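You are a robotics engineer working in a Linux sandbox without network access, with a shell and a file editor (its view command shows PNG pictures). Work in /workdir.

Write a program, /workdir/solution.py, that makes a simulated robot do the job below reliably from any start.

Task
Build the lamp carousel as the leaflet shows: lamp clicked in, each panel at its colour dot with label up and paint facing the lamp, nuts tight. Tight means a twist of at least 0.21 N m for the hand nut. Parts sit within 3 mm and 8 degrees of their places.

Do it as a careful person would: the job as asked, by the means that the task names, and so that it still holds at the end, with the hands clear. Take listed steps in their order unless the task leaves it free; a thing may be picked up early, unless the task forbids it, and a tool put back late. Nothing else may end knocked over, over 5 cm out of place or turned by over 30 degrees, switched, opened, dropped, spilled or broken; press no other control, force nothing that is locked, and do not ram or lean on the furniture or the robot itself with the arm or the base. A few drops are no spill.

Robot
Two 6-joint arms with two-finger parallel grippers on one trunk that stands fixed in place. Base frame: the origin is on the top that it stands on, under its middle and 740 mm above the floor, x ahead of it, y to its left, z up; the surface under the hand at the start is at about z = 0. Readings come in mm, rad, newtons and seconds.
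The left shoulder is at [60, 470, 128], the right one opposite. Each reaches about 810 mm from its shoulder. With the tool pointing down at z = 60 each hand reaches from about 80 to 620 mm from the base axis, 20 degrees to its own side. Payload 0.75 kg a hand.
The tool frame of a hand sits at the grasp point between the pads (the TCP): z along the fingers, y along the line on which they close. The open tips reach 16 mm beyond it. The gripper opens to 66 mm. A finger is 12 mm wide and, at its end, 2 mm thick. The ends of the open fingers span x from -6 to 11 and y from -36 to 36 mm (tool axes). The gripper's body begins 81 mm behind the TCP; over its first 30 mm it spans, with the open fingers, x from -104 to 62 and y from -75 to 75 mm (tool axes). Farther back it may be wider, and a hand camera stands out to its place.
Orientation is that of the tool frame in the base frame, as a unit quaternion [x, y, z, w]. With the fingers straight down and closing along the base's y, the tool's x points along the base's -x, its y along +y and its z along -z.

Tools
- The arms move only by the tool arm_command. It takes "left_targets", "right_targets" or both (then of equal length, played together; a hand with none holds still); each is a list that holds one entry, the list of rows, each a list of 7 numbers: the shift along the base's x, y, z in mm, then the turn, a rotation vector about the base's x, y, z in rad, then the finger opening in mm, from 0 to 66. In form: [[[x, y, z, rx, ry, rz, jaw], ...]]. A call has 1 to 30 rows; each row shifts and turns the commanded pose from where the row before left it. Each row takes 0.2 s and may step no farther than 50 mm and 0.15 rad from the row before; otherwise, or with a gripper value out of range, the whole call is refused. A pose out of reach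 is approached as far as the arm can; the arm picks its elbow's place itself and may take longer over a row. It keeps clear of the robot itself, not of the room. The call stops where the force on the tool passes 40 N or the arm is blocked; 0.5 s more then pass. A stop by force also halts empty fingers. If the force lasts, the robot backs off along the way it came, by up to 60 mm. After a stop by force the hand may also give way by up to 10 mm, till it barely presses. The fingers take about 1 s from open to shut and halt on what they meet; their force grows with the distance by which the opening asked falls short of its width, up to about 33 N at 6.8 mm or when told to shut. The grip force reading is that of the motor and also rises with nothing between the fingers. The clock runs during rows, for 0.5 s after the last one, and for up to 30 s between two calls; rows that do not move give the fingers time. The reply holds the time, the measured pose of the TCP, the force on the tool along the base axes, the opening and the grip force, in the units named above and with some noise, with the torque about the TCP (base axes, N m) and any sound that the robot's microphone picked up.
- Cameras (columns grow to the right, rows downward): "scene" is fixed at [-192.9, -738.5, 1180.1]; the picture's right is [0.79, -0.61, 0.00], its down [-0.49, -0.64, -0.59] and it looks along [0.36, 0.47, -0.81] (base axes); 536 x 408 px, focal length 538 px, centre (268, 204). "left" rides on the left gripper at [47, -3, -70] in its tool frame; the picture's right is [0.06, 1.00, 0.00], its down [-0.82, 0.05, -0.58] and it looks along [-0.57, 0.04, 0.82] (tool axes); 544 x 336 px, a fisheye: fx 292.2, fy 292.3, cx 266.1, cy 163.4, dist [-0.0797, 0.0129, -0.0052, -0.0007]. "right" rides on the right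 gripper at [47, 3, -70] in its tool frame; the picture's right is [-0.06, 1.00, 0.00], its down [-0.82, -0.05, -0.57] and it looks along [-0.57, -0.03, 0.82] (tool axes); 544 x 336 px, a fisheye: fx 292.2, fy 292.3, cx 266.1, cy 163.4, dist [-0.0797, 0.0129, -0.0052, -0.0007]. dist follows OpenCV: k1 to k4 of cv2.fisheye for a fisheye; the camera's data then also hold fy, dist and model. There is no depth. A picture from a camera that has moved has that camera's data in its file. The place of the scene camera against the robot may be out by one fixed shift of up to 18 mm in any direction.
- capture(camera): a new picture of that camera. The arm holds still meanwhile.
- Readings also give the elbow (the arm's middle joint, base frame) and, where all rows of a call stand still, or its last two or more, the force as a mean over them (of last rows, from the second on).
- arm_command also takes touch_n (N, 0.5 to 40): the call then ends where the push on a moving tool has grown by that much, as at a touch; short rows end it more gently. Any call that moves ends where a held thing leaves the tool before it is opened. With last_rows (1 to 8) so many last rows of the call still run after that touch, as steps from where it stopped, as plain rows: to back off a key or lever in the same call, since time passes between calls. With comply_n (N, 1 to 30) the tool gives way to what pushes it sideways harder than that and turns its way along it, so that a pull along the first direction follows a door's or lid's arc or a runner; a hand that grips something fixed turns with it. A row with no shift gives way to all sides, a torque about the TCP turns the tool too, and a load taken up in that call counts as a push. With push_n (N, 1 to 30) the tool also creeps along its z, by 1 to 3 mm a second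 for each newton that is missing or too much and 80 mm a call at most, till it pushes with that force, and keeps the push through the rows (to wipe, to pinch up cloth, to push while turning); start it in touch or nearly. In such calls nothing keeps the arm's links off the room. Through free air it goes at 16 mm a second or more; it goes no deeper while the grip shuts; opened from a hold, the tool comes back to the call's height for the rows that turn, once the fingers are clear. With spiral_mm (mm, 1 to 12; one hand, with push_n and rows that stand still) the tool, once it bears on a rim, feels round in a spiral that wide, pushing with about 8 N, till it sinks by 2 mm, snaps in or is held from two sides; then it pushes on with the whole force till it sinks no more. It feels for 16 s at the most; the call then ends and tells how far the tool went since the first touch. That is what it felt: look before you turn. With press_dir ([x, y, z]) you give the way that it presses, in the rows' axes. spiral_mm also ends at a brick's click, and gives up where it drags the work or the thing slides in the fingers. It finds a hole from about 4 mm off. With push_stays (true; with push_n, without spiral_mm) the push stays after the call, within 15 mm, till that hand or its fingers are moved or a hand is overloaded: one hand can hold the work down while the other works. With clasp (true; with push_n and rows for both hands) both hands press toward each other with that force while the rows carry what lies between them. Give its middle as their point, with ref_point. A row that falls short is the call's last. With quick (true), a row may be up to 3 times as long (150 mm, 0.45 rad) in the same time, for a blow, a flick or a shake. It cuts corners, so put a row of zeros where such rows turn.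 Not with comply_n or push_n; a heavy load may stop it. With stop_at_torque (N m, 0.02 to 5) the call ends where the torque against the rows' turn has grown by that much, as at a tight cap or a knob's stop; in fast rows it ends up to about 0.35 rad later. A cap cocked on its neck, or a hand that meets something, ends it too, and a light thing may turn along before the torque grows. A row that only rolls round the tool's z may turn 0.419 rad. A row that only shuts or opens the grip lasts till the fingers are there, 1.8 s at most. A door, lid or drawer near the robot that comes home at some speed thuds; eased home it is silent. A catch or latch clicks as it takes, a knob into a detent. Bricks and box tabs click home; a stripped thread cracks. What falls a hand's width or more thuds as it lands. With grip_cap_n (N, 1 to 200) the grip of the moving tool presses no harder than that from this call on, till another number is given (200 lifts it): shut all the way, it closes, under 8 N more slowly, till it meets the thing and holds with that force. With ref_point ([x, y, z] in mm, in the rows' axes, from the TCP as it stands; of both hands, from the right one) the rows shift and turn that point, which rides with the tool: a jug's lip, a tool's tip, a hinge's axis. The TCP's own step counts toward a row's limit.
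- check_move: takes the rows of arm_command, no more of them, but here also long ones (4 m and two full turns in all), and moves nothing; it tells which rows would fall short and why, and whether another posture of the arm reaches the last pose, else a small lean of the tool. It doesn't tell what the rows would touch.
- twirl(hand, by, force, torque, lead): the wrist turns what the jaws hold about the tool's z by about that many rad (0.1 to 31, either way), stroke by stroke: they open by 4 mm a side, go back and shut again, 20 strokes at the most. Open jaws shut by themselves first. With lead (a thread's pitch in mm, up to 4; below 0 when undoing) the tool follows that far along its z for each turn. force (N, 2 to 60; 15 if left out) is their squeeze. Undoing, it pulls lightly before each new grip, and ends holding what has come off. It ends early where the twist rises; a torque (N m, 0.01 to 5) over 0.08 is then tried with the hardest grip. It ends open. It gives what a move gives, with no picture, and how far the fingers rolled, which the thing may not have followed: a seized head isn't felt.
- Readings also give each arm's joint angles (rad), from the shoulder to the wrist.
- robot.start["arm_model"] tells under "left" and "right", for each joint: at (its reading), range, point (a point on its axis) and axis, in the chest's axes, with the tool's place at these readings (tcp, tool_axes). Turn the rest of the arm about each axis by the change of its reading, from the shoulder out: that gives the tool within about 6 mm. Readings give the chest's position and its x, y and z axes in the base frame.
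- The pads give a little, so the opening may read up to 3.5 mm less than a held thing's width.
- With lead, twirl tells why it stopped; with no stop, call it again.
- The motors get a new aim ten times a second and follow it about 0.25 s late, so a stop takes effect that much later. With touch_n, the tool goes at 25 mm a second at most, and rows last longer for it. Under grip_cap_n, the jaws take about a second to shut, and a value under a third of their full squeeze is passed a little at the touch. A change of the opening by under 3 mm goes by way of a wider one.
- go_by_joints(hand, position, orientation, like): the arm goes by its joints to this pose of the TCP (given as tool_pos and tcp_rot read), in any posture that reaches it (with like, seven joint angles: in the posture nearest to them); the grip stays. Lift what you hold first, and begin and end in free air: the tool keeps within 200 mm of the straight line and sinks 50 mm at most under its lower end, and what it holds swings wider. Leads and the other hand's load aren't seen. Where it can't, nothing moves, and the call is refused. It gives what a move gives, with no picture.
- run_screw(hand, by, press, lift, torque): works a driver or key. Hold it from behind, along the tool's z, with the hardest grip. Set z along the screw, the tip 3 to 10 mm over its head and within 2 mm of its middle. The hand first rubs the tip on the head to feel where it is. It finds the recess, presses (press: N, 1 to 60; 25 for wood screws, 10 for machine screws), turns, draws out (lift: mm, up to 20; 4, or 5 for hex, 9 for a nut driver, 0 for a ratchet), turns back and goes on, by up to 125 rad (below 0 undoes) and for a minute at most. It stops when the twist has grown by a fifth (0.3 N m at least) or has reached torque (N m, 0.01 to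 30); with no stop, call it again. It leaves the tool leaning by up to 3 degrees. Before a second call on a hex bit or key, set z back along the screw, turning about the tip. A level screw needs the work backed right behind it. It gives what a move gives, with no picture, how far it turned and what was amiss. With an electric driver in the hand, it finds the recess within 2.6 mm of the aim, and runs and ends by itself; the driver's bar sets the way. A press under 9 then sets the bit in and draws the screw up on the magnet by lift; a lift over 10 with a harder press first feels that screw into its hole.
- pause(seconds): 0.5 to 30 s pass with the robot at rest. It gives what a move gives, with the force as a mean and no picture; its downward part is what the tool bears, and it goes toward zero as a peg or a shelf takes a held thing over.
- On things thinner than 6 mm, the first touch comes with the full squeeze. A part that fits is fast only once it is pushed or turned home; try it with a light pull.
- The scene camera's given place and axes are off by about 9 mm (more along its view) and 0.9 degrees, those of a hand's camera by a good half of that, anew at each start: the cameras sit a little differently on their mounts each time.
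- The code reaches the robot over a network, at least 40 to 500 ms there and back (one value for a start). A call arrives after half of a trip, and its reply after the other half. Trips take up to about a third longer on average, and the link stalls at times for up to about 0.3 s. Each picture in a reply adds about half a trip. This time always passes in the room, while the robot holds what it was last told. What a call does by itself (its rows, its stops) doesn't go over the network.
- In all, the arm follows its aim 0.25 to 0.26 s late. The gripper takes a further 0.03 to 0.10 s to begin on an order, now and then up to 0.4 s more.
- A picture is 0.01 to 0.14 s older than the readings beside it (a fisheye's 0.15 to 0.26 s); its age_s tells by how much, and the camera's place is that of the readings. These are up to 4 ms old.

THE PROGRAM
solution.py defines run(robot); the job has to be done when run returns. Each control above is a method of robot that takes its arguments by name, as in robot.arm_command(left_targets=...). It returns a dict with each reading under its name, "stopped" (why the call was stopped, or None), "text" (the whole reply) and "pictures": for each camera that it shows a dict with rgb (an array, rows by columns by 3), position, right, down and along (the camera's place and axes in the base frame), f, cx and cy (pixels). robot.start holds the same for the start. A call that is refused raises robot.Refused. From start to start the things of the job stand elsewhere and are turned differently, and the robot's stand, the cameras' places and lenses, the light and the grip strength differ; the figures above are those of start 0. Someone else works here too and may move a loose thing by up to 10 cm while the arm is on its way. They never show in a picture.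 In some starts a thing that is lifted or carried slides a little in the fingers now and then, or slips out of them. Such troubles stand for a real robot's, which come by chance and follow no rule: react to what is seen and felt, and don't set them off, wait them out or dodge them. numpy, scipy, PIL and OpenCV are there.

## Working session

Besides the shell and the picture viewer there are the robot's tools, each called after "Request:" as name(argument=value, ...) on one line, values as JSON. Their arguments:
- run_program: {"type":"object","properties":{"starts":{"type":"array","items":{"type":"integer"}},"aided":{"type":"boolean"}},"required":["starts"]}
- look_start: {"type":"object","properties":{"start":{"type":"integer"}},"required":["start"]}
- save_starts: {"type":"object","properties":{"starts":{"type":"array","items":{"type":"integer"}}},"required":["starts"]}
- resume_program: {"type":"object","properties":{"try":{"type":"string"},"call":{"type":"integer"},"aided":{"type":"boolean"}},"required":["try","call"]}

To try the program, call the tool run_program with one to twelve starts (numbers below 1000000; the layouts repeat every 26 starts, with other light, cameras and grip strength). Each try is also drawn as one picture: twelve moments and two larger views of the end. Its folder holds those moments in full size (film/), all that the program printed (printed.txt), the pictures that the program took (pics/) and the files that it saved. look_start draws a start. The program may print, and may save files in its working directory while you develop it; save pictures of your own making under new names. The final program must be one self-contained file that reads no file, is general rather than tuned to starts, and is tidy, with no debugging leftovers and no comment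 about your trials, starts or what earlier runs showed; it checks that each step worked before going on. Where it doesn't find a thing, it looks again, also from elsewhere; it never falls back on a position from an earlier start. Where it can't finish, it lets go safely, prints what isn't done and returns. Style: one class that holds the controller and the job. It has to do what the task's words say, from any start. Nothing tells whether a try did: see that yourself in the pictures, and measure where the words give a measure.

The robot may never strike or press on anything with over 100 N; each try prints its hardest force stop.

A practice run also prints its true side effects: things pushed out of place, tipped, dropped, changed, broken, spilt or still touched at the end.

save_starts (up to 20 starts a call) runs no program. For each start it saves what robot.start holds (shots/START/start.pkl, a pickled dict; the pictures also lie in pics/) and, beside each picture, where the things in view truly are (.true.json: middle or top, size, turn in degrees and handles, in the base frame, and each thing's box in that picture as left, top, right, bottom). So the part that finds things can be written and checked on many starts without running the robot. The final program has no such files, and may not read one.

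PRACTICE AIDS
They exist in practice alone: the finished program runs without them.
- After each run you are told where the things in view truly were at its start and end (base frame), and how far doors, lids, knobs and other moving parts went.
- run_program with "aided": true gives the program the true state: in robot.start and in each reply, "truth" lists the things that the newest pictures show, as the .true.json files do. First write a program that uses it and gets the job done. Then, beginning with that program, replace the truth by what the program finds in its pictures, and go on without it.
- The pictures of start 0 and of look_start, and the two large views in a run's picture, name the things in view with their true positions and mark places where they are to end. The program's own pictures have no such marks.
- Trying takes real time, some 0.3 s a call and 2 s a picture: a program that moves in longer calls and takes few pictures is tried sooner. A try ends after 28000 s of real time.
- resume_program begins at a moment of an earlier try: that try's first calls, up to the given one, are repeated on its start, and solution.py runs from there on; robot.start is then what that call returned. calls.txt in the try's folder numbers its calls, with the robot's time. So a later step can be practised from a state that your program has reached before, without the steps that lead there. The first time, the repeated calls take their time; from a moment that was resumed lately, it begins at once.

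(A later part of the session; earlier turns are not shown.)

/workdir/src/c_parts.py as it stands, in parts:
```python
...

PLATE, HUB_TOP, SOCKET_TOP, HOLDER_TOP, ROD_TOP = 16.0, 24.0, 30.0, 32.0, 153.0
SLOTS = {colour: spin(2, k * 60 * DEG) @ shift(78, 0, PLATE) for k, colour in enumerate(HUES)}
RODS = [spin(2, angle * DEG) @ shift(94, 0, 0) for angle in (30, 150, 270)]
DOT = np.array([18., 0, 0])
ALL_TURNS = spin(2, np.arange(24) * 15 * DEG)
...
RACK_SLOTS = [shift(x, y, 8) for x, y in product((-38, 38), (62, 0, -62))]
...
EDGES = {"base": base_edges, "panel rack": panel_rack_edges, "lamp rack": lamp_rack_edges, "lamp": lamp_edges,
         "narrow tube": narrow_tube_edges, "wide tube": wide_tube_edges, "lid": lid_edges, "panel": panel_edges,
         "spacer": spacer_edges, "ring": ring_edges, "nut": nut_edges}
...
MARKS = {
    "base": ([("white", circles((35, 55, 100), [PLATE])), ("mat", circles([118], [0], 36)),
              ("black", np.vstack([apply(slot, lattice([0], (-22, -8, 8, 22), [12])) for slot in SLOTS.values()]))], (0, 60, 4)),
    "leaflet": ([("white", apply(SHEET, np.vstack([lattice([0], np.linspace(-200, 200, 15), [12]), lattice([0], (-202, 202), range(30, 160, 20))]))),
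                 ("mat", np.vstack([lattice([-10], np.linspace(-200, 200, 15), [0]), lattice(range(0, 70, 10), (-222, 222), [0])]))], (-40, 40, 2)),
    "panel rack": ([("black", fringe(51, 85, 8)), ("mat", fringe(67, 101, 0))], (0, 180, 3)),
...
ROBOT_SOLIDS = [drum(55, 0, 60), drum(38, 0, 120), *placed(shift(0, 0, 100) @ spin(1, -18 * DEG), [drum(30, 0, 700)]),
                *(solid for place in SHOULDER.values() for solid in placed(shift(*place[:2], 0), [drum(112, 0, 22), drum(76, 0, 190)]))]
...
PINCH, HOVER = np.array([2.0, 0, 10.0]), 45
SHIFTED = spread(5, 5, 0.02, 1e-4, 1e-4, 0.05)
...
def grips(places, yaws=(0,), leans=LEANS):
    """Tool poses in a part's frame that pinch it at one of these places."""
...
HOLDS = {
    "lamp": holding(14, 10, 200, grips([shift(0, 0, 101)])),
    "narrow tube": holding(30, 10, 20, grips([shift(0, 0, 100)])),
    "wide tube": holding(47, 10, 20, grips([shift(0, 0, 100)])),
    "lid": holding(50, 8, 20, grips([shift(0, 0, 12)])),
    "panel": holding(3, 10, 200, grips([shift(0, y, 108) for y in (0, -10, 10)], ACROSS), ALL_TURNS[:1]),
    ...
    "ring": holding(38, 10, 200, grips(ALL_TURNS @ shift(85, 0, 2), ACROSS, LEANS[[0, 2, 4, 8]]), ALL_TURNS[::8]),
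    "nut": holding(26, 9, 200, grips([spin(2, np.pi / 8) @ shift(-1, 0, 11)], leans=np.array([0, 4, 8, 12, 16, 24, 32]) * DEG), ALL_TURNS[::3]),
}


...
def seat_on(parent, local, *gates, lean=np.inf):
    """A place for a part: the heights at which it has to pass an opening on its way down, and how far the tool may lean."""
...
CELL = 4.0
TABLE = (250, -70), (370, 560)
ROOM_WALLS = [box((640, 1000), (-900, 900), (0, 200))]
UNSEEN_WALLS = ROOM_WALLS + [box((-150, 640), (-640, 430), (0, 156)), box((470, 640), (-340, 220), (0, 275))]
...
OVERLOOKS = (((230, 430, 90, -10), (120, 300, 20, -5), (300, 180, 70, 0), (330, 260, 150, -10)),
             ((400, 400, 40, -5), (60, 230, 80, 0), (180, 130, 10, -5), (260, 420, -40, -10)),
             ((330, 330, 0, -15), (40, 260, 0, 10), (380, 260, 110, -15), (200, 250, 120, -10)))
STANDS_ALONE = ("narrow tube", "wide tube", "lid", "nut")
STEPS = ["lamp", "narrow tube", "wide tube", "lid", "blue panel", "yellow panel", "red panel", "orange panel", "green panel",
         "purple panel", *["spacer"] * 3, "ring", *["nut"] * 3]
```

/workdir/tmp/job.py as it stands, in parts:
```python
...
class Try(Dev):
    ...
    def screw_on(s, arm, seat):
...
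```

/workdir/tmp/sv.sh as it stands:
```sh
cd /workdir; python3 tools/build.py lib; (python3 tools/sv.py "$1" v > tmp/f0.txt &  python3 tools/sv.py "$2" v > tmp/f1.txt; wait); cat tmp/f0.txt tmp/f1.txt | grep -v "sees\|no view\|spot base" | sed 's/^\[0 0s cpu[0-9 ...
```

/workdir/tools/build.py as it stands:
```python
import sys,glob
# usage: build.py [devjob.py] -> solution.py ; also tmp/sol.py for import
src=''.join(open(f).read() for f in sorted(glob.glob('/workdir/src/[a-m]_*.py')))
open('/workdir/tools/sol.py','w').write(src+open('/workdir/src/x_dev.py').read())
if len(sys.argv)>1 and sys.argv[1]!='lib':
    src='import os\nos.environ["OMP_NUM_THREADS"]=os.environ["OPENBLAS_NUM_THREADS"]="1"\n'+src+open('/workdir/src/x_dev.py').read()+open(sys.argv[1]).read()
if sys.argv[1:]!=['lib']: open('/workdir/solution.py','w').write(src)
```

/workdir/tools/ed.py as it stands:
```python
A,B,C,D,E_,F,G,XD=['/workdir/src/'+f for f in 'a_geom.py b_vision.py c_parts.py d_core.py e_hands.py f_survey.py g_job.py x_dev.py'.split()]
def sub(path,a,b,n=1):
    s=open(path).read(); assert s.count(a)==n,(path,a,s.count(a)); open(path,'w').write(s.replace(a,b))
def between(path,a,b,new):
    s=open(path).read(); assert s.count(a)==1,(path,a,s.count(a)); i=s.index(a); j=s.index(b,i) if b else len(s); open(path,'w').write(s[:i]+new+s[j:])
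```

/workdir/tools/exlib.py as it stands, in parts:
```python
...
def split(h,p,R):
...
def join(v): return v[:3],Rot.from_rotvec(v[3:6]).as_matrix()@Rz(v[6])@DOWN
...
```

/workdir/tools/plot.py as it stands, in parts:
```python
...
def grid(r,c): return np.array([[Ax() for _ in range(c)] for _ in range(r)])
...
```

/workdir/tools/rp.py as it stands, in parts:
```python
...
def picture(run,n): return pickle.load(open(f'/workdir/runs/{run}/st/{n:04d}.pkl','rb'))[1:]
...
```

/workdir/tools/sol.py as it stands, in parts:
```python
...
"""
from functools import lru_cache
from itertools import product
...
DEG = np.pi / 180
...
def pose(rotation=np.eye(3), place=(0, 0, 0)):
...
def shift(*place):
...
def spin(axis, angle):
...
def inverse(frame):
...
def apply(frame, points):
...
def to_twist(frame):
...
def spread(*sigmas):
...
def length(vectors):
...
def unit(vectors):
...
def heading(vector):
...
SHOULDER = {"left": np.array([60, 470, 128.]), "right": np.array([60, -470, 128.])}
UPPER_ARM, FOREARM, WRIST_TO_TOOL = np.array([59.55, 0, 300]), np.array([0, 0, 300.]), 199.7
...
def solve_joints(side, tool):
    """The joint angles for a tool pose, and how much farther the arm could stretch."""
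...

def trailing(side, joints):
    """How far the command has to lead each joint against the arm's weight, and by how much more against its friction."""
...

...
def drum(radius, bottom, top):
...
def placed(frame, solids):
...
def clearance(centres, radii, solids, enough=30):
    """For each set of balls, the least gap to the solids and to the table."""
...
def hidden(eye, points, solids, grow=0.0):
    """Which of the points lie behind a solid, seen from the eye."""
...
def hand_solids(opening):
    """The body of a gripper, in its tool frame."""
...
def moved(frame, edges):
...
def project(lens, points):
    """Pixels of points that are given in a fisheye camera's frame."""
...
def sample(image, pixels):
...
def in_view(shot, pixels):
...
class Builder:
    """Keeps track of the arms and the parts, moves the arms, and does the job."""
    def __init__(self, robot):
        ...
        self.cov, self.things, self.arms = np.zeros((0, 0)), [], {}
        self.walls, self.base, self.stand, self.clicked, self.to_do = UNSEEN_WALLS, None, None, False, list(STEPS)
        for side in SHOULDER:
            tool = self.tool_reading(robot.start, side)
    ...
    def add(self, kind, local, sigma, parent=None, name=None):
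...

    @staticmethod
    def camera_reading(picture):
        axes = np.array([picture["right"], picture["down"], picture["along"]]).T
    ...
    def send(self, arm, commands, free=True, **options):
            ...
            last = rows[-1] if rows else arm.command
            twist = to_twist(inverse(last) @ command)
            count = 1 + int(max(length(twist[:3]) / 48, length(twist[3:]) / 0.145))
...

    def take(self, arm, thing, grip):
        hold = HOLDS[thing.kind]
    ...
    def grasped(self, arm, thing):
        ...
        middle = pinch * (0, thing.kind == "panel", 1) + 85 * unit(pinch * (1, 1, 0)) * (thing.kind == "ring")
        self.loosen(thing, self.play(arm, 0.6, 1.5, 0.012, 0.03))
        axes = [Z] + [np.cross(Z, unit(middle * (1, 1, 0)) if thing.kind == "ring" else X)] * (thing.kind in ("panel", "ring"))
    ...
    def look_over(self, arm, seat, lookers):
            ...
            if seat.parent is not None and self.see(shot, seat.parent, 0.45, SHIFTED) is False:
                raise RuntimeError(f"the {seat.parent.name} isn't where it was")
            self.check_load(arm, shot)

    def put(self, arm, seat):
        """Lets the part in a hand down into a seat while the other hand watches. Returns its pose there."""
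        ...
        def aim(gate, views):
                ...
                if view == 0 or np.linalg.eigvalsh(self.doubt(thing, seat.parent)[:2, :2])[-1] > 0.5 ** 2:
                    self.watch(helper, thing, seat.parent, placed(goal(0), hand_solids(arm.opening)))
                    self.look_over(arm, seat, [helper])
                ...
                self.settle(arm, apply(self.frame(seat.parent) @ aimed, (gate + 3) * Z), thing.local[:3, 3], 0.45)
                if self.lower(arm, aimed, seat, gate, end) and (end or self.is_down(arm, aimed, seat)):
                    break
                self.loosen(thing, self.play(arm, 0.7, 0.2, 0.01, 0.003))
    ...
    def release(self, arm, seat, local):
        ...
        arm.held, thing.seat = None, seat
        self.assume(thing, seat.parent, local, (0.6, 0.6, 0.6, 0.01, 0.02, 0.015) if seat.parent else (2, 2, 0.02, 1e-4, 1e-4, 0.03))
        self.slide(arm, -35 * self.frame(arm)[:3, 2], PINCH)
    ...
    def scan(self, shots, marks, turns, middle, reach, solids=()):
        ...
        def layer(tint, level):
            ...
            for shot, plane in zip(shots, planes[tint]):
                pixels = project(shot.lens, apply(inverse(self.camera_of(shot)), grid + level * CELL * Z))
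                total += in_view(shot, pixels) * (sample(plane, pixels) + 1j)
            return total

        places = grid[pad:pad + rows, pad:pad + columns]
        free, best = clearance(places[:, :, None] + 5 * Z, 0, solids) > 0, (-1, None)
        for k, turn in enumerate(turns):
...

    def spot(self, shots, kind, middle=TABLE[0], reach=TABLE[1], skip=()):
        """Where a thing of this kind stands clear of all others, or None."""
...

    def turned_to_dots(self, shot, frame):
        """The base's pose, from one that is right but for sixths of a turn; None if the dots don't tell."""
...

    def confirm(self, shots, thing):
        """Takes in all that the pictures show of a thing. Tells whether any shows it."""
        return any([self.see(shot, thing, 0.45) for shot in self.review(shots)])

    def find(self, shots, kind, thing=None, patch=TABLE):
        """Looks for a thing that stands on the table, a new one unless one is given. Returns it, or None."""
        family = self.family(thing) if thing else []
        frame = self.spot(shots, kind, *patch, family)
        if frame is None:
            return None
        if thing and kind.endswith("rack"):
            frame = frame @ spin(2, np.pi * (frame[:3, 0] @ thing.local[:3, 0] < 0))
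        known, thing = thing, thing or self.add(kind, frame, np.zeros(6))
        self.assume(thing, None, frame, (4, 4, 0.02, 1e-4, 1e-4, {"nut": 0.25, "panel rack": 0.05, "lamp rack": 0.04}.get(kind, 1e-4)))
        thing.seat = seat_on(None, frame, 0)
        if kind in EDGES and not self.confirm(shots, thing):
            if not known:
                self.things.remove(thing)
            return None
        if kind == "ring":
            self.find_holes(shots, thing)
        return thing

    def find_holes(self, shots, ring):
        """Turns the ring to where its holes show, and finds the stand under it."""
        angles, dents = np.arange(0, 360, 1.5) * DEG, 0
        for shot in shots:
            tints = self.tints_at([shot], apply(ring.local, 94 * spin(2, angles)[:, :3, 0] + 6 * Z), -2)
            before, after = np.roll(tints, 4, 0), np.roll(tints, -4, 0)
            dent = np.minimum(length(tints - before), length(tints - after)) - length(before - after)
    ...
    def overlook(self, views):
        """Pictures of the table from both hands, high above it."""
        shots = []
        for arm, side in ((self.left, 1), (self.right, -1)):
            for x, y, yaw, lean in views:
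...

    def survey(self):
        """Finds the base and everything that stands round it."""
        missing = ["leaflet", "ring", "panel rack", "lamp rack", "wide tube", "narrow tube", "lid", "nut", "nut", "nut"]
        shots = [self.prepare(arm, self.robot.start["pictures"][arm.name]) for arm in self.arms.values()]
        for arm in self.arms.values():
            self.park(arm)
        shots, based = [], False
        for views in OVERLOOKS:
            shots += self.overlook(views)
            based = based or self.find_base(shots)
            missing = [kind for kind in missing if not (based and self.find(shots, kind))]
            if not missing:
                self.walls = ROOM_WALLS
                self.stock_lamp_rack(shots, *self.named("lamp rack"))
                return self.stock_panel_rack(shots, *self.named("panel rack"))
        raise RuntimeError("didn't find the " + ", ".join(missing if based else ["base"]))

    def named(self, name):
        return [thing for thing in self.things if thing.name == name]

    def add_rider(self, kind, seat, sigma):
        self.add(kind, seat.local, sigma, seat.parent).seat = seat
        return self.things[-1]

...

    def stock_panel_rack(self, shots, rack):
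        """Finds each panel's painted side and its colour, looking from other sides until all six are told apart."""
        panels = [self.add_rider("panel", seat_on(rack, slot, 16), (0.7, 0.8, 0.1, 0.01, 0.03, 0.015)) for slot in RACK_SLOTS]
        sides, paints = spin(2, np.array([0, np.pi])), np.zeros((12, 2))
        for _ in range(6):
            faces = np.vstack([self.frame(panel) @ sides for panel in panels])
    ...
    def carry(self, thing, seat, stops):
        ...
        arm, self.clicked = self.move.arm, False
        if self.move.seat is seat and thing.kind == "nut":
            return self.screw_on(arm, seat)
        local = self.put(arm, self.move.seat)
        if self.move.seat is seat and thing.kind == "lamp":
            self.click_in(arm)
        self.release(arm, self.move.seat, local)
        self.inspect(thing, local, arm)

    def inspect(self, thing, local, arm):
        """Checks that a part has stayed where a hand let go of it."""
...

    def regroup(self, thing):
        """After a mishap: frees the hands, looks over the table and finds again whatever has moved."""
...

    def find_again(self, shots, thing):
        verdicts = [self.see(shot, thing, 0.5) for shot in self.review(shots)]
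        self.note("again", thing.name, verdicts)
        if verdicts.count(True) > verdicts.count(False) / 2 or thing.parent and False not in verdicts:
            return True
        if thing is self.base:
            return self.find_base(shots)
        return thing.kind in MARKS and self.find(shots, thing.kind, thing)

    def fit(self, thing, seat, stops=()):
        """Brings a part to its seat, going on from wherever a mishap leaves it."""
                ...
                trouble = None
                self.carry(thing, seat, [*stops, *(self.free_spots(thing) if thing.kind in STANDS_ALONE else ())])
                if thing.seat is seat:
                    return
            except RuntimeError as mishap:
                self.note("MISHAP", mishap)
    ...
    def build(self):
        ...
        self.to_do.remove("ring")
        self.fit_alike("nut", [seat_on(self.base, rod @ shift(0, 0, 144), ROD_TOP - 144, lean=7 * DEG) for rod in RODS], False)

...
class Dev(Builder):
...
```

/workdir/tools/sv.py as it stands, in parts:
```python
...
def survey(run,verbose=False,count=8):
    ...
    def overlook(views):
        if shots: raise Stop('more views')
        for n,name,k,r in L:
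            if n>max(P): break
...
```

View /workdir/tmp/m.png

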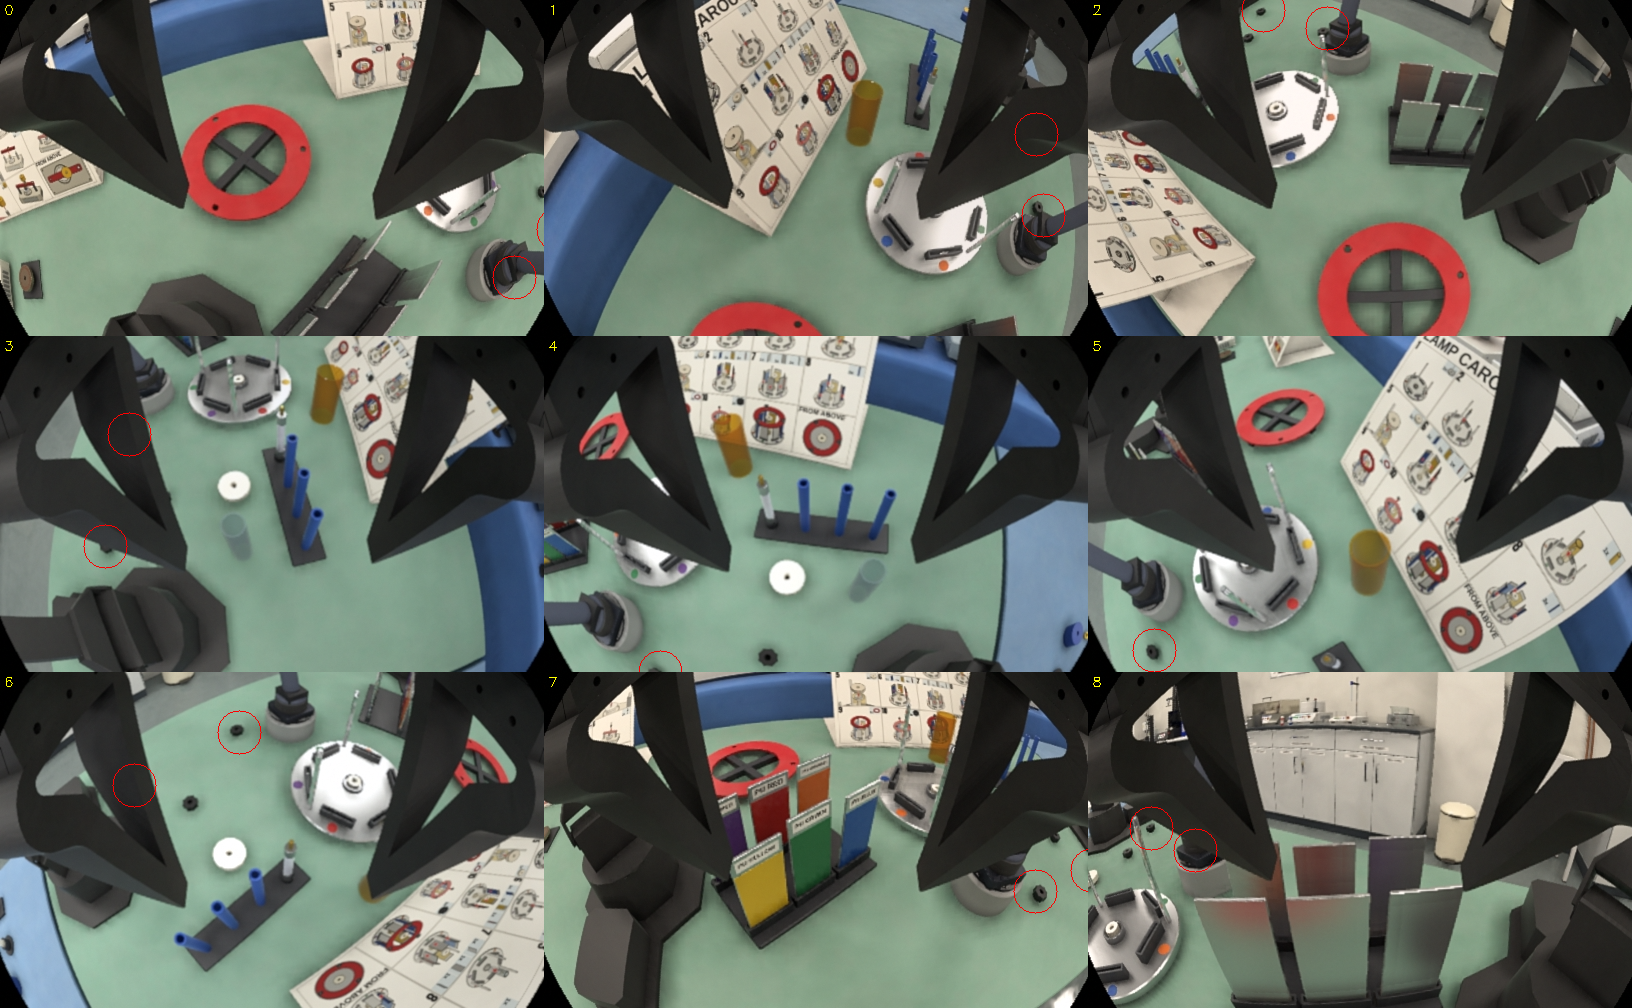

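```bash
cd /workdir; cat > tmp/e.py <<'E'
from ed import *
# ---- parts
sub(C,'shift(94, 0, 0) for angle','shift(ROD_CIRCLE, 0, 0) for angle')
sub(C,'PLATE, HUB_TOP, SOCKET_TOP, HOLDER_TOP, ROD_TOP = 16.0, 24.0, 30.0, 32.0, 153.0','PLATE, HUB_TOP, SOCKET_TOP, HOLDER_TOP, ROD_TOP, ROD_CIRCLE = 16.0, 24.0, 30.0, 32.0, 153.0, 93.0')
sub(F,'94 * spin','ROD_CIRCLE * spin')
sub(C,'''grips([spin(2, np.pi / 8) @ shift(-1, 0, 11)], leans=np.array([0, 4, 8, 12, 16, 24, 32]) * DEG), ALL_TURNS[::3]),
}
''','''grips([shift(-1, 0, 11)], leans=np.array([0, 4, 8, 12, 16, 24, 32]) * DEG)),
}
# A nut runs down its rod by this many rad. The wrist's axis meets the pads at SPINDLE, and the hand sweeps SWEEP round it.
THREAD_START, LEAD, RUN_DOWN, TIGHT = 151.6, 1.25 / (2 * np.pi), 38.0, 0.21
SPINDLE, SWEEP = np.array([1.0, 0, 10.0]), [drum(75, -84, -43), drum(124, -160, -79), drum(42, -245, -105)]
''')
sub(C,'''(0.6, 0.6''','''(0.6, 0.6''',0)
# ---- reach clamp
sub(A,'''def trailing(side, joints):''','''def within_reach(side, tool):
    """A tool pose, drawn back to the shoulder if the arm would have to stretch fully for it."""
    outward = unit(tool[:3, 3] - WRIST_TO_TOOL * tool[:3, 2] - SHOULDER[side])
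    return pose(place=outward * min(0, solve_joints(side, tool)[1] - 2)) @ tool


def trailing(side, joints):''')
sub(D,'twist = to_twist(inverse(last) @ command)','twist = to_twist(inverse(last) @ within_reach(arm.name, command))')
# ---- hands
between(E_,'    def take(self, arm, thing, grip):','    @staticmethod\n    def feels','''    def locate(self, arm, thing):
        """Finds a thing in a new picture. It may have been shifted a little, or what it stands in may have."""
        shot = self.snap(arm)
        if thing.parent is None:
            found = self.see(shot, thing, 0.5, SHIFTED)
        else:
            under, found = self.see(shot, thing.parent, 0.45, SHIFTED), self.see(shot, thing, 0.45)
            if not under and found is False:
                self.loosen(thing.parent, SHIFTED)
                found = self.see(shot, thing, 0.6)
            found = found or under
        if not found:
            raise RuntimeError(f"the {thing.name} isn't where it was")

    def approach(self, arm, thing, grip):
        """Brings the open fingers round a thing."""
        self.set_jaw(arm, HOLDS[thing.kind].opening)
        self.servo(arm, lambda: self.frame(thing) @ grip @ shift(0, 0, -HOVER), PINCH, lambda: self.locate(arm, thing), 8, 1.5 * DEG)
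        for back, within in ((22, 3), (7, 2), (0, 0.8)):
            self.settle(arm, apply(self.frame(thing) @ grip, PINCH - back * Z), PINCH, within, 4)

    def shut_on(self, arm, thing, force):
        self.set_jaw(arm, 0, force)
        if not self.feels(arm, thing):
            raise RuntimeError(f"the fingers missed the {thing.name}")

    def take(self, arm, thing, grip):
        self.approach(arm, thing, grip)
        self.shut_on(arm, thing, HOLDS[thing.kind].force)
        self.grasped(arm, thing)
        self.settle(arm, apply(self.frame(arm), PINCH) + (thing.seat.gates[0] + 12) * Z, PINCH, 2, 2)
        self.check_load(arm, self.snap(arm))

''')
sub(E_,'self.loosen(thing, self.play(arm, 0.6, 1.5, 0.012, 0.03))','self.loosen(thing, self.play(arm, 0.6, 1.5, 0.012, 0.03) + (thing.kind == "nut") * spread(1, 1, 1, 0, 0, 0.1))')
sub(E_,'''                raise RuntimeError(f"the {seat.parent.name} isn't where it was")
''','''                raise RuntimeError(f"the {seat.parent.name} isn't where it was")
            if seat.parent is not None and arm.held.kind == "nut":
                self.see(shot, *self.named("ring"))
''')
sub(E_,'placed(goal(0), hand_solids(arm.opening)))','placed(goal(0), SWEEP if thing.kind == "nut" else hand_solids(arm.opening)))')
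sub(E_,'''                if self.lower(arm, aimed, seat, gate, end) and (end or self.is_down(arm, aimed, seat)):
''','''                passed = self.lower(arm, aimed, seat, gate, end)
                if self.bites(arm) if thing.kind == "nut" else passed and (end or self.is_down(arm, aimed, seat)):
''')
sub(E_,'(2, 2, 0.02, 1e-4, 1e-4, 0.03))','(2, 2, 0.02, 1e-4, 1e-4, 0.2 if thing.kind == "nut" else 0.03))')
open(E_,'a').write('''
    # ------------------------------------------------------------ screwing

    def roll(self, arm, angle, down=0.0):
        """Turns a hand about its own axis while it goes down by so much. Returns the twist that the wrist then gives."""
        shares = np.linspace(0, 1, 2 + int(abs(angle) / 0.144))[1:]
        self.send(arm, arm.command @ shift(0, 0, down * shares) @ spin(2, angle * shares), free=False)
        self.note("roll", round(angle, 2), "T", self.reply[arm.name + "_torque"], "F", self.reply[arm.name + "_contact_force"], "w", arm.opening, "lag6", round(solve_joints(arm.name, arm.command)[0][5] - arm.joints[5], 3), "nut in tool", [apply(self.relative(each, arm), 11 * Z).round(1) for each in self.named("nut") if length(self.relative(each, arm)[:3, 3]) < 50])
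        return -arm.command[:3, 2] @ self.reply[arm.name + "_torque"]

    def wrist_range(self, arm, limit):
        """The angles between which a hand that stands over the carousel can roll freely."""
        angles, now = np.linspace(-limit - 0.2, limit + 0.2, 25), arm.joints[5]
        room = self.room(arm, arm.joints + np.outer(angles - now, np.eye(6)[5]), self.solids((arm, *self.family(self.base))))
        ends = angles[(room < 8) | (abs(angles) > limit + 0.1)]
        return max(ends[ends < now], default=now - 0.2) + 0.2, min(ends[ends > now], default=now + 0.2) - 0.2

    def bites(self, arm):
        """Gives a nut that rests on its rod a first turn, and tries with a light pull whether the thread holds it."""
        arm.held.turned = min(2.6, self.wrist_range(arm, 2.75)[1] - arm.joints[5])
        self.roll(arm, arm.held.turned, 2.5)
        pressing, height = arm.command, self.frame(arm)[2, 3]
        self.slide(arm, 5 * Z, PINCH, free=False)
        self.note("PULL", round(self.frame(arm)[2, 3] - height, 1), self.reply[arm.name + "_contact_force"])
        if self.frame(arm)[2, 3] < height + 1.3:
            self.send(arm, [pressing @ shift(0, 0, -2.5)], free=False)
            return True
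        self.roll(arm, -arm.held.turned)
        return False

    def regrip(self, arm, nut, wrist, force):
        """Lets go of a nut on its rod, turns the wrist back to an angle and grips the nut again."""
        self.set_jaw(arm, 38)
        self.roll(arm, wrist - arm.joints[5])
        self.loosen(nut, spread(0, 0, 0.2, 0, 0, 0.15))
        self.locate(arm, nut)
        for _ in range(2):
            miss = apply(self.frame(nut), (11.5 + 7 * length(self.frame(arm)[:2, 2])) * Z) - apply(self.frame(arm), SPINDLE)
            if length(miss * (1, 1, 0.8)) > 1.8:
                self.slide(arm, miss, SPINDLE)
        self.shut_on(arm, nut, force)

    def turn_nut(self, arm, nut, angle):
        twist = self.roll(arm, angle, LEAD * angle * (nut.turned < RUN_DOWN))
        nut.turned += angle
        nut.local = nut.local @ spin(2, -angle)
        nut.local[2, 3] = THREAD_START - LEAD * min(nut.turned, RUN_DOWN)
        return twist

    def screw_down(self, arm, nut):
        """Runs a nut down with a light grip, then turns it on in short steps with the hardest one until it is tight."""
        self.park(self.other(arm))
        if length(self.relative(nut, arm)[:3, 3]) > 40:
            turns, grip = HOLDS["nut"].turns, self.move.grip
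            self.approach(arm, nut, turns[self.station_merit(arm, nut, self.frame(nut), 10, grip[None]).argmax()] @ grip)
        low, high = self.wrist_range(arm, 2.15)
        if high - low < 1:
            raise RuntimeError("the hand has no room to turn the nut")
        while nut.turned < RUN_DOWN - 0.5:
            angle = min(high - low, RUN_DOWN - 0.3 - nut.turned)
            self.regrip(arm, nut, np.clip(-angle / 2, low, high - angle), 15)
            self.idling.append(self.turn_nut(arm, nut, angle))
        friction, twists = np.median(self.idling), [0]
        for _ in range(4):
            self.regrip(arm, nut, np.clip(-0.9, low, high - 1), 200)
            twists = [0]
            while arm.joints[5] < high and max(twists) < 1.6 * TIGHT and sum(np.array(twists) > 0.6 * TIGHT) < 6:
                twists.append(self.turn_nut(arm, nut, 0.25) - friction)
            self.note("TWISTS", np.round(twists, 2), "friction", round(friction, 3), "grip", self.reply[arm.name + "_gripper_force"])
            if np.mean(np.sort(twists)[-2:]) > 1.1 * TIGHT:
                break
        self.set_jaw(arm, 38)
        self.slide(arm, -35 * self.frame(arm)[:3, 2], PINCH)
        if max(twists) < TIGHT:
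            raise RuntimeError("the nut doesn't get tight")
        self.loosen(nut, spread(0, 0, 0.2, 0, 0, 0.2))
        self.locate(arm, nut)
        self.real(nut)
''')
sub(D,'''        self.walls, self.base, self.stand, self.clicked, self.to_do = UNSEEN_WALLS, None, None, False, list(STEPS)
''','''        self.walls, self.base, self.stand, self.move, self.reply = UNSEEN_WALLS, None, None, None, robot.start
        self.clicked, self.idling, self.to_do = False, [], list(STEPS)
''')
# ---- survey
sub(F,'free, best = clearance(places[:, :, None] + 5 * Z, 0, solids) > 0, (-1, None)','free, best = clearance(places[:, :, None] + 13 * Z, 0, solids) > 12, (-1, None)')
between(F,'    def spot(self','    def turned_to_dots','''    def spot(self, shots, kind, middle=TABLE[0], reach=TABLE[1], skip=(), ruled_out=()):
        """Where a thing of this kind stands clear of all others, or None."""
        marks, angles = MARKS[kind]
        turns = shift(0, 0, 14 * (kind == "ring")) @ spin(2, np.arange(*angles) * DEG)
        taken = [*ROBOT_SOLIDS, *ruled_out, *self.solids((*skip, *self.arms.values()), cameras=True)]
        score, frame = self.scan(shots, marks, turns, middle, reach, taken)
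        self.note("spot", kind, round(score, 2), frame[:3, 3].round(), round(heading(frame[:3, 0]) / DEG))
        return frame if score > 0.42 else None

''')
between(F,'    def confirm(self','    def find_holes','''    def confirm(self, shots, thing):
        """Takes in all that the pictures show of a thing. Tells whether they show it, or None if none of them could."""
        verdicts = [self.see(shot, thing, 0.5) for shot in self.review(shots)]
        self.note("confirm", thing.name, "".join({True: "Y", False: "n", None: "."}[each] for each in verdicts))
        return verdicts.count(True) > verdicts.count(False) / 2 if set(verdicts) - {None} else None

    def find(self, shots, kind, known=None):
        """Looks for a thing that stands on the table, a new one unless one is given. Tells whether it was found."""
        thing = known or self.add(kind, shift(0, 0, -500), np.zeros(6))
        before, ruled_out = (thing.parent, thing.local), []
        for _ in range(3):
            frame = self.spot(shots, kind, *TABLE, self.family(thing) + [self.stand] * (kind == "ring"), ruled_out)
            if frame is None:
                break
            if known and kind.endswith("rack"):
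                frame = frame @ spin(2, np.pi * (frame[:3, 0] @ before[1][:3, 0] < 0))
            self.assume(thing, None, frame, (4, 4, 0.02, 1e-4, 1e-4, {"nut": 0.25, "panel rack": 0.05, "lamp rack": 0.04}.get(kind, 1e-4)))
            if kind not in EDGES or self.confirm(shots, thing):
                thing.seat = seat_on(None, thing.local, 0)
                if kind == "ring":
                    self.find_holes(shots, thing)
                return True
            ruled_out += placed(frame, [drum(8, 0, 20)])
        self.assume(thing, *before, (2, 2, 0.02, 1e-4, 1e-4, 0.02))
        if not known:
            self.things.remove(thing)
        return False

''')
# ---- job
sub(G,'''        if self.move.seat is seat and thing.kind == "nut":
            return self.screw_on(arm, seat)
        local = self.put(arm, self.move.seat)
''','''        local = self.put(arm, self.move.seat)
        if self.move.seat is seat and thing.kind == "nut":
            arm.held, thing.seat = None, seat
            self.assume(thing, self.base, shift(*local[:2, 3], THREAD_START - LEAD * thing.turned)
                        @ spin(2, heading(self.relative(thing, self.base)[:3, 0])), (0.3, 0.3, 0.3, 0.005, 0.005, 0.1))
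            return
''')
between(G,'    def find_again(self','    def fit(self','''    def find_again(self, shots, thing):
        found = self.confirm(shots, thing)
        if found or thing.parent and found is None:
            return True
        if thing is self.base:
            return self.find_base(shots)
        return thing.kind in MARKS and self.find(shots, thing.kind, thing)

''')
sub(G,'''                self.carry(thing, seat, [*stops, *(self.free_spots(thing) if thing.kind in STANDS_ALONE else ())])
                if thing.seat is seat:
                    return
''','''                if thing.seat is not seat:
                    self.carry(thing, seat, [*stops, *(self.free_spots(thing) if thing.kind in STANDS_ALONE else ())])
                if thing.seat is seat:
                    if thing.kind == "nut":
                        self.screw_down(self.move.arm, thing)
                    return
''')
sub(G,'rod @ shift(0, 0, 144), ROD_TOP - 144, lean','rod @ shift(0, 0, ROD_TOP - 3), 3, lean')
open(G,'a').write('''
    def withdraw(self):
        """Puts back what a hand still holds, and takes both hands away from the work."""
        for arm in self.arms.values():
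            with suppress(RuntimeError, self.robot.Refused):
                if arm.held and self.feels(arm, arm.held):
                    self.release(arm, arm.held.seat, self.put(arm, arm.held.seat))
            with suppress(RuntimeError, self.robot.Refused):
                self.back_off(arm)
                self.park(arm)

    def work(self):
        try:
            self.build()
            print("The carousel is built.")
        except (RuntimeError, LookupError, self.robot.Refused) as reason:
            self.note(__import__("traceback").format_exc())
            print(f"Stopped: {reason}. Not done: {', '.join(self.to_do)}.")
        self.withdraw()


def run(robot):
    Builder(robot).work()
''')
between(G,'    def regroup(self','        shots = []\n        missing','''    def back_off(self, arm):
        """Opens a hand that carries nothing, and draws a hand out from between the parts."""
        if arm.held and not self.feels(arm, arm.held):
            self.attach(arm.held, None)
            arm.held = None
        if arm.held is None and arm.jaw < 1:
            self.set_jaw(arm, arm.opening + 12)
        if self.room(arm, arm.joints, self.solids((arm, arm.held))) < 15:
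            self.slide(arm, 35 * (Z if arm.held else -self.frame(arm)[:3, 2]), PINCH, free=False)

    def regroup(self, thing):
        """After a mishap: frees the hands, looks over the table and finds again whatever has moved."""
        for arm in self.arms.values():
            self.back_off(arm)
''')
sub(A,'from functools import lru_cache','from contextlib import suppress\nfrom functools import lru_cache')
E
PYTHONPATH=tools python3 tmp/e.py && python3 tools/build.py lib && bash tmp/sv.sh "019_start[23]*" "0[12][09]_start[4]*" && bash tmp/sv.sh "020_start26" "020_start2[79]"
```

```text
confirm ring YYYYY.Y
holes 40.5 [10.65 7.81 0.71 0.35]
confirm ring YYYYY.Y
confirm panel rack YYYnYY.
confirm lamp rack ..Y.YYY
confirm wide tube ..Y.YY.
confirm narrow tube ..Y.YY.
confirm lid ....YY.
confirm nut ...Y.Y.
confirm nut YY.YYYY
confirm nut ..Y.YY.
ends [(0.10854294826115223), (0.6476759691538935)]
confirm lamp rack ..Y.YYY
paints [[0.0, 0.0, 0.0, 0.0, 0.0, 0.0], [0.15, 0.03, 0.21, 0.21, 0.2, 0.2]] [1 5 0 4 3 2] [ 92. 83. 72. 147. 3. 104.]
 [3.9 0.3 0.3 0.2 0.2 0. ] [2.8 0. 0.1 0.6 0. 0. ] [1.7 0. 0. 0.3 0. 0. ] [4.8 0. 0.1 0.4 0.3 0. ] [2.3 0. 0. 0.1 0.2 0. ] [4.9 0. 0. 0.1 0.2 0. ]
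 leaflet 0.88 ring 0.9 ring stand 0.72 panel rack 0.79 lamp rack 0.72 wide tube 0.78 narrow tube 0.73 lid 0.93 nut 0.89 nut 0.89 nut 0.88 
019_start40 look_at cpu15 base 4/-0, leaflet[ 462. -150.]-2, ring 4/0, ring stand[435. 221.]57, panel rack[177. 203.]30, lamp rack[ 385. -297.]4, wide t 3, narrow 3, lid 3, nut?[ 105. -307.], nut 3/-1, nut?[ 286. -264.], lamp 4, spacer 4, spacer 4, spacer 4
confirm ring YYYYY.Y
holes 25.5 [5.6 3.38 0.99 0.62]
confirm ring YYYYY.Y
confirm panel rack YYYYY.Y
confirm lamp rack ..Y.YY.
confirm wide tube ..Y.YY.
confirm narrow tube ....nY.
confirm lid ..YYYY.
confirm nut ..Y.YY.
confirm nut .Y..YY.
confirm nut .Y...Y.
ends [(0.1153438367940615), (0.6116249437370886)]
confirm lamp rack ..Y.YY.
paints [[0.0, 0.0, 0.0, 0.17, 0.01, 0.03], [0.98, 1.23, 0.72, 0.53, 0.77, 0.94]] [2 5 4 1 3 0] [ 3. 0. 1. 19. 1. 3.]
 [0. 0.6 0. 0. 1.1 0. ] [0. 0. 0. 0.3 0. 0. ] [0. 0.4 0.2 0. 3.4 0. ] [0. 0.5 0. 0. 0.1 0. ] [0. 0.2 0.1 0. 1.8 0. ] [0. 0. 0.1 0. 1.2 0. ] [0. 0.4 0.1 0. 4.6 0. ]
 leaflet 0.86 ring 0.85 ring stand 0.65 panel rack 0.77 lamp rack 0.69 wide tube 0.72 narrow tube 0.67 lid 0.81 nut 0.94 nut 0.94 nut 0.9 
019_start41 ok cpu30 base 5/0, leaflet[ 490. -126.]0, ring 4/-0, ring stand[493. 229.]39, panel rack[256. 203.]174, lamp rack[ 337. -354.]14, wide t 5, narrow 6, lid 2, nut 5/2, nut?[ 138. -294.], nut?[ 76. -288.], lamp 5, spacer 5, spacer 5, spacer 5, orange 2/0, red pa 2/0, purple 2/0, blue p 2/0, green 6/0, yellow 2/0
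confirm ring YYYY..Y
holes 28.5 [6.6 4.31 0.22 0.07]
confirm ring YYYY..Y
confirm panel rack YYYYY.Y
confirm lamp rack ..Y.YYY
confirm wide tube YY.Y.Y.
confirm narrow tube YY.YYYY
confirm lid .Y..YY.
confirm nut ..Y.YYY
confirm nut ..Y.YY.
confirm nut ....YY.
ends [(0.6456363489810005), (0.11550772371711497)]
confirm lamp rack ..Y.YYY
paints [[0.0, 0.0, 0.0, 0.65, 1.07, 0.92], [0.14, 0.03, 0.14, 0.2, 0.17, 0.18]] [3 4 0 1 5 2] [ 4. 61. 66. 55. 1. 1.]
 [2. 0. 0.1 0.5 0. 0. ] [0.2 0. 0. 0. 0. 0. ] [4.6 0. 0.1 0.3 0.5 0. ] [0. 0. 0.3 0. 0. 0.4] [2.7 0.2 0. 0. 0.4 0. ] [0. 0. 0.1 0.1 0. 1.4] [3.7 0. 0. 0.1 0.2 0. ]
 leaflet 0.84 ring 0.9 ring stand 0.69 panel rack 0.76 lamp rack 0.72 wide tube 0.79 narrow tube 0.85 lid 0.93 nut 0.95 nut 0.93 nut 0.93 
019_start43 look_at cpu42 base 2/1, leaflet[ 470. -110.]-8, ring 6/0, ring stand[475. 295.]45, panel rack[227. 229.]23, lamp rack[ 387. -258.]-3, wide t 2, narrow 1, lid 2, nut 2/2, nut?[ 290. -285.], nut?[ 157. -360.], lamp 4, spacer 4, spacer 4, spacer 3
confirm ring YYYY..Y
holes 19.5 [8.07 4.95 1.15 0.13]
confirm ring YYYY..Y
confirm panel rack YYYYYY.
confirm lamp rack Y.Y.YYY
confirm wide tube Y.Y.YYY
confirm narrow tube ....YY.
confirm lid ....YY.
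confirm nut YY.Y.Y.
confirm nut ...Y...
confirm nut ...Yn..
ends [(0.08825499549240824), (0.6278964172601119)]
confirm lamp rack Y.Y.YYY
paints [[0.0, 0.0, 0.55, 0.0, 0.0, 0.0], [0.14, 0.06, 0.17, 0.0, 0.21, 0.19]] [3 5 1 4 0 2] [ 4. 2. 21. 60. 71. 101.]
 [0.7 0.2 0.3 0.3 0. 3.7] [0. 0. 0. 0. 0.1 0. ] [0. 0. 0.6 0.4 0. 3.6] [0. 0. 0.6 0. 0. 1.3] [3. 0. 0. 0.1 0.3 0. ] [0.7 0. 0. 0. 0. 0. ] [0.1 0. 0.1 0. 0.2 0. ]
 leaflet 0.81 ring 0.9 ring stand 0.78 panel rack 0.81 lamp rack 0.71 wide tube 0.8 narrow tube 0.8 lid 0.92 nut 0.91 nut 0.8 nut 0.7 
020_start26 look_at cpu16 base 7/-0, leaflet[386. -74.]0, ring 8/-0, ring stand[313. 325.]33, panel rack[ 51. 249.]33, lamp rack[ 264. -270.]9, wide t 7, narrow 7, lid 7, nut?[ 57. -254.], nut?[ -49. -334.], nut?[-64. 266.], lamp 7, spacer 7, spacer 7, spacer 6
confirm ring YYYYY.Y
holes 30.0 [7.79 4.8 0.72 0.68]
confirm ring YYYYY.Y
confirm panel rack YY.YY.Y
confirm lamp rack Y.Y.YYY
confirm wide tube ..Y.YY.
confirm narrow tube Y.Y.YYY
confirm lid ..Y.YY.
confirm nut YY.YYYY
confirm nut YY.YYY.
confirm nut ....YY.
ends [(0.11181377946689473), (0.643982513839944)]
confirm lamp rack Y.Y.YYY
paints [[0.21, 0.18, 0.38, 0.19, 0.01, 0.02], [1.03, 1.12, 0.66, 0.57, 0.71, 0.7]] [2 5 4 1 3 0] [ 4. 0. 1. 18. 1. 3.]
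 [0. 0. 0.4 0. 0. 0.6] [0.3 0. 0. 0.1 0.3 0. ] [4.9 0. 0.1 0.2 0.3 0. ] [1.7 0. 0. 0.4 0.5 0. ] [4.5 0. 0. 0.3 0.6 0. ] [0. 0. 0.2 0.1 0. 1.4] [4.8 0. 0.1 0.3 0.2 0. ]
 leaflet 0.87 ring 0.86 ring stand 0.68 panel rack 0.72 lamp rack 0.69 wide tube 0.72 narrow tube 0.81 lid 0.75 nut 0.95 nut 0.93 nut 0.93 
020_start27 ok cpu16 base 2/-0, leaflet[462. -94.]0, ring 1/-1, ring stand[465. 263.]45, panel rack[199. 277.]141, lamp rack[ 351. -279.]2, wide t 2, narrow 2, lid 2, nut 2/0, nut?[ 83. -181.], nut?[ 186. -332.], lamp 2, spacer 2, spacer 2, spacer 2, orange 2/0, red pa 3/0, purple 3/0, blue p 3/0, green 3/0, yellow 3/0
confirm ring YYYY..Y
holes 27.0 [8.84 6.44 0.23 0.08]
confirm ring YYYY..Y
confirm panel rack YY.YYYY
confirm lamp rack ..Y.YYY
confirm wide tube ..Y.YY.
confirm narrow tube Y.Y.YYY
confirm lid ..Y.YY.
confirm nut YY.YYYY
confirm nut ....YY.
confirm nut .Y.Y.Y.
ends [(0.11219077954912553), (0.6572870643067655)]
confirm lamp rack Y.Y.YYY
paints [[0.2, 0.17, 0.16, 0.1, 0.03, 0.0], [0.98, 1.11, 0.65, 0.0, 0.0, 0.0]] [0 2 4 3 1 5] [32. 38. 1. 10. 36. 4.]
 [2.5 0. 0.1 0.4 0. 0. ] [0.3 0. 0. 0. 0.2 0. ] [2.9 0. 0.1 0.2 0. 0. ] [2.2 0. 0. 0.3 0. 0. ] [0. 0. 0.1 0.2 0. 4. ] [0.3 0. 0. 0. 0. 0.1] [5. 0. 0. 0.1 0.2 0. ]
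 leaflet 0.86 ring 0.91 ring stand 0.7 panel rack 0.76 lamp rack 0.67 wide tube 0.8 narrow tube 0.79 lid 0.91 nut 0.95 nut 0.93 nut 0.92 
020_start29 look_at cpu31 base 4/0, leaflet[502. -70.]0, ring 6/1, ring stand[422. 299.]42, panel rack[190. 275.]171, lamp rack[ 392. -256.]-1, wide t 7, narrow 7, lid 8, nut 4/4, nut?[ 173. -321.], nut 5/1, lamp 7, spacer 7, spacer 7, spacer 8Traceback (most recent call last):
  File "/workdir/tools/sv.py", line 37, in <module>
    for d in sorted(glob.glob(f'/workdir/runs/{sys.argv[1]}')): survey(d.split('/')[-1],len(sys.argv)>2)
                                                                ~~~~~~^^^^^^^^^^^^^^^^^^^^^^^^^^^^^^^^^^
  File "/workdir/tools/sv.py", line 8, in survey
    L=log(run); fs=sorted(glob.glob(f'/workdir/runs/{run}/st/*.pkl'))[:count]
  File "/workdir/tools/st.py", line 11, in log
    def log(run): return pickle.load(open(f'/workdir/runs/{run}/log.pkl','rb'))
                                     ~~~~^^^^^^^^^^^^^^^^^^^^^^^^^^^^^^^^^^^^^
FileNotFoundError: [Errno 2] No such file or directory: '/workdir/runs/019_start26/log.pkl'
Traceback (most recent call last):
  File "/workdir/tools/sv.py", line 37, in <module>
    for d in sorted(glob.glob(f'/workdir/runs/{sys.argv[1]}')): survey(d.split('/')[-1],len(sys.argv)>2)
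                                                                ~~~~~~^^^^^^^^^^^^^^^^^^^^^^^^^^^^^^^^^^
  File "/workdir/tools/sv.py", line 8, in survey
    L=log(run); fs=sorted(glob.glob(f'/workdir/runs/{run}/st/*.pkl'))[:count]
  File "/workdir/tools/st.py", line 11, in log
    def log(run): return pickle.load(open(f'/workdir/runs/{run}/log.pkl','rb'))
                                     ~~~~^^^^^^^^^^^^^^^^^^^^^^^^^^^^^^^^^^^^^
FileNotFoundError: [Errno 2] No such file or directory: '/workdir/runs/019_start46/log.pkl'
```

```bash
cd /workdir; cat > tmp/e.py <<'E'
from ed import *
sub(F,'''                pixels = project(shot.lens, apply(inverse(self.camera_of(shot)), grid + level * CELL * Z))
                total += in_view(shot, pixels) * (sample(plane, pixels) + 1j)
''','''                camera, points = self.camera_of(shot), grid + level * CELL * Z
                pixels, coarse = project(shot.lens, apply(inverse(camera), points)), points[1::3, 1::3]
                clear = ~hidden(camera[:3, 3], coarse.reshape(-1, 3), solids, 3).reshape(coarse.shape[:2])
                total += in_view(shot, pixels) * cv2.resize(clear.astype(np.float32), grid.shape[1::-1]) * (sample(plane, pixels) + 1j)
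''')
between(F,'    def survey(self):','    def named(self','''    def survey(self):
        """Finds the base and everything that stands round it, looking from more places for what doesn't show."""
        for arm in self.arms.values():
            self.prepare(arm, self.robot.start["pictures"][arm.name])
        for arm in self.arms.values():
            self.park(arm)
        shots, rounds = self.overlook(OVERLOOKS[0]), list(OVERLOOKS[1:])

        def seek(*kinds):
            for kind in kinds:
                while not (self.find_base(shots) if kind == "base" else self.find(shots, kind)):
                    if not rounds:
                        raise LookupError(f"didn't find the {kind}")
                    shots.extend(self.overlook(rounds.pop(0)))

        seek("base", "leaflet", "ring", "panel rack", "lamp rack")
        self.stock_lamp_rack(shots, *self.named("lamp rack"))
        panels = [self.add_rider("panel", seat_on(*self.named("panel rack"), slot, 16), (0.7, 0.8, 0.1, 0.01, 0.03, 0.015)) for slot in RACK_SLOTS]
        seek("wide tube", "narrow tube", "lid", "nut", "nut", "nut")
        self.walls = ROOM_WALLS
        self.tell_apart(shots, panels)

''')
sub(F,'''    def stock_panel_rack(self, shots, rack):''','''    def tell_apart(self, shots, panels):''')
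sub(F,'''        panels = [self.add_rider("panel", seat_on(rack, slot, 16), (0.7, 0.8, 0.1, 0.01, 0.03, 0.015)) for slot in RACK_SLOTS]
        sides, paints = spin(2, np.array([0, np.pi])), np.zeros((12, 2))
''','''        rack, sides, paints = panels[0].parent, spin(2, np.array([0, np.pi])), np.zeros((12, 2))
''')
sub('/workdir/tools/sv.py',"    for d in sorted(glob.glob(f'/workdir/runs/{sys.argv[1]}')): survey(d.split('/')[-1],len(sys.argv)>2)","    for d in sorted(glob.glob(f'/workdir/runs/{sys.argv[1]}/log.pkl')): survey(d.split('/')[-2],len(sys.argv)>2)")
sub('/workdir/tools/sv.py',"if shots: raise Stop('more views')","if shots: raise Stop('more views')\n        b.assumed=1")
E
PYTHONPATH=tools python3 tmp/e.py; cat > tmp/sv.sh <<'E'
cd /workdir; python3 tools/build.py lib; (python3 tools/sv.py "$1" v > tmp/f0.txt &  python3 tools/sv.py "$2" v > tmp/f1.txt; wait); cat tmp/f0.txt tmp/f1.txt | sed 's/^\[0 0s cpu[0-9]*\] //' | awk '/^spot base/{next} /^spot nut/{s=s" | nut "$3" "$4$5$6;next} /^spot/{s=s" "substr($2,1,4)" "($3+0>0?$3:$4);next} /sees nut/{s=s" "substr($5,3);next} /^0[0-9][0-9]_/{print $1,$2,$3,s; s=""}' | cut -c1-330
E
bash tmp/sv.sh "020_start2*" "0[12][09]_start[34]*"
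```

```text
020_start26 look_at cpu65  leaf 0.82 ring 0.91 ring 0.78 pane 0.82 lamp 0.71 wide 0.8 narr 0.8 lid 0.93 | nut 0.91 [58.-254. 0.97 0.92 0.96 1.00 | nut 0.89 [-50.-102. 0.55 0.18 0.83 0.76 1.00 | nut 0.8 [-50.-338. 0.93 0.45
020_start27 ok cpu116  leaf 0.87 ring 0.89 ring 0.68 pane 0.72 lamp 0.69 wide 0.72 narr 0.81 lid 0.83 | nut 0.95 [78.-122. 0.90 1.00 0.93 0.97 1.00 1.00 | nut 0.92 [186.-330. 0.99 1.00 | nut 0.92 [82.-182. 0.88 0.99 0.95 0.86 0.75
020_start29 look_at cpu165  leaf 0.86 ring 0.91 ring 0.7 pane 0.76 lamp 0.67 wide 0.79 narr 0.83 lid 0.91 | nut 0.95 [106.-130. 0.87 1.00 0.96 1.00 1.00 0.99 | nut 0.93 [174.-322. 0.96 0.99 | nut 0.92 [70.-242. 0.99 0.96 1.00
019_start34 ok cpu63  leaf 0.8 ring 0.85 ring 0.66 pane 0.73 lamp 0.7 wide 0.8 narr 0.8 lid 0.86 | nut 0.93 [182.-358. 0.96 0.99 | nut 0.92 [194.-202. 0.95 0.99 0.98 | nut 0.92 [130.-198. 0.93 0.96 0.99
019_start40 look_at cpu115  leaf 0.88 ring 0.9 ring 0.72 pane 0.79 lamp 0.72 wide 0.78 narr 0.73 lid 0.93 | nut 0.92 [286.-266. 0.95 0.99 0.98 | nut 0.89 [98.-166. 0.92 0.98 0.99 1.00 0.98 0.90 | nut 0.89 [106.-306. 0.94 1.00
019_start41 ok cpu165  leaf 0.87 ring 0.88 ring 0.65 pane 0.77 lamp 0.69 wide 0.72 narr 0.72 lid 0.85 | nut 0.95 [254.-234. 1.00 1.00 0.98 | nut 0.94 [138.-294. 0.93 0.96 0.99 | nut 0.91 [78.-290. 0.98 0.71
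019_start43 look_at cpu221  leaf 0.85 ring 0.9 ring 0.69 pane 0.76 lamp 0.72 wide 0.79 narr 0.86 lid 0.92 | nut 0.96 [282.-190. 0.99 0.99 1.00 1.00 | nut 0.93 [290.-286. 1.00 0.96 0.98 | nut 0.93 [158.-362. 1.00 1.00
020_start40 look_at cpu282  leaf 0.88 ring 0.89 ring 0.72 pane 0.79 lamp 0.72 wide 0.78 narr 0.74 lid 0.93 | nut 0.92 [286.-262. 0.82 0.99 0.97 | nut 0.89 [106.-306. 0.98 0.85 | nut 0.9 [98.-166. 0.93 0.99 1.00 1.00 0.98 0.95
020_start41 ok cpu344  leaf 0.87 ring 0.88 ring 0.64 pane 0.78 lamp 0.69 wide 0.73 narr 0.74 lid 0.85 | nut 0.95 [258.-234. 1.00 1.00 0.96 | nut 0.93 [142.-294. 0.92 0.95 1.00 | nut 0.91 [78.-290. 0.98 0.74
020_start44 ok cpu395  leaf 0.89 ring 0.87 ring 0.66 pane 0.7 lamp 0.72 wide 0.63 narr 0.8 lid 0.82 | nut 0.94 [206.-298. 1.00 1.00 1.00 | nut 0.93 [266.-262. 0.99 0.86 0.94 | nut 0.92 [90.-190. 0.87 0.96 0.92 0.84 0.78
```

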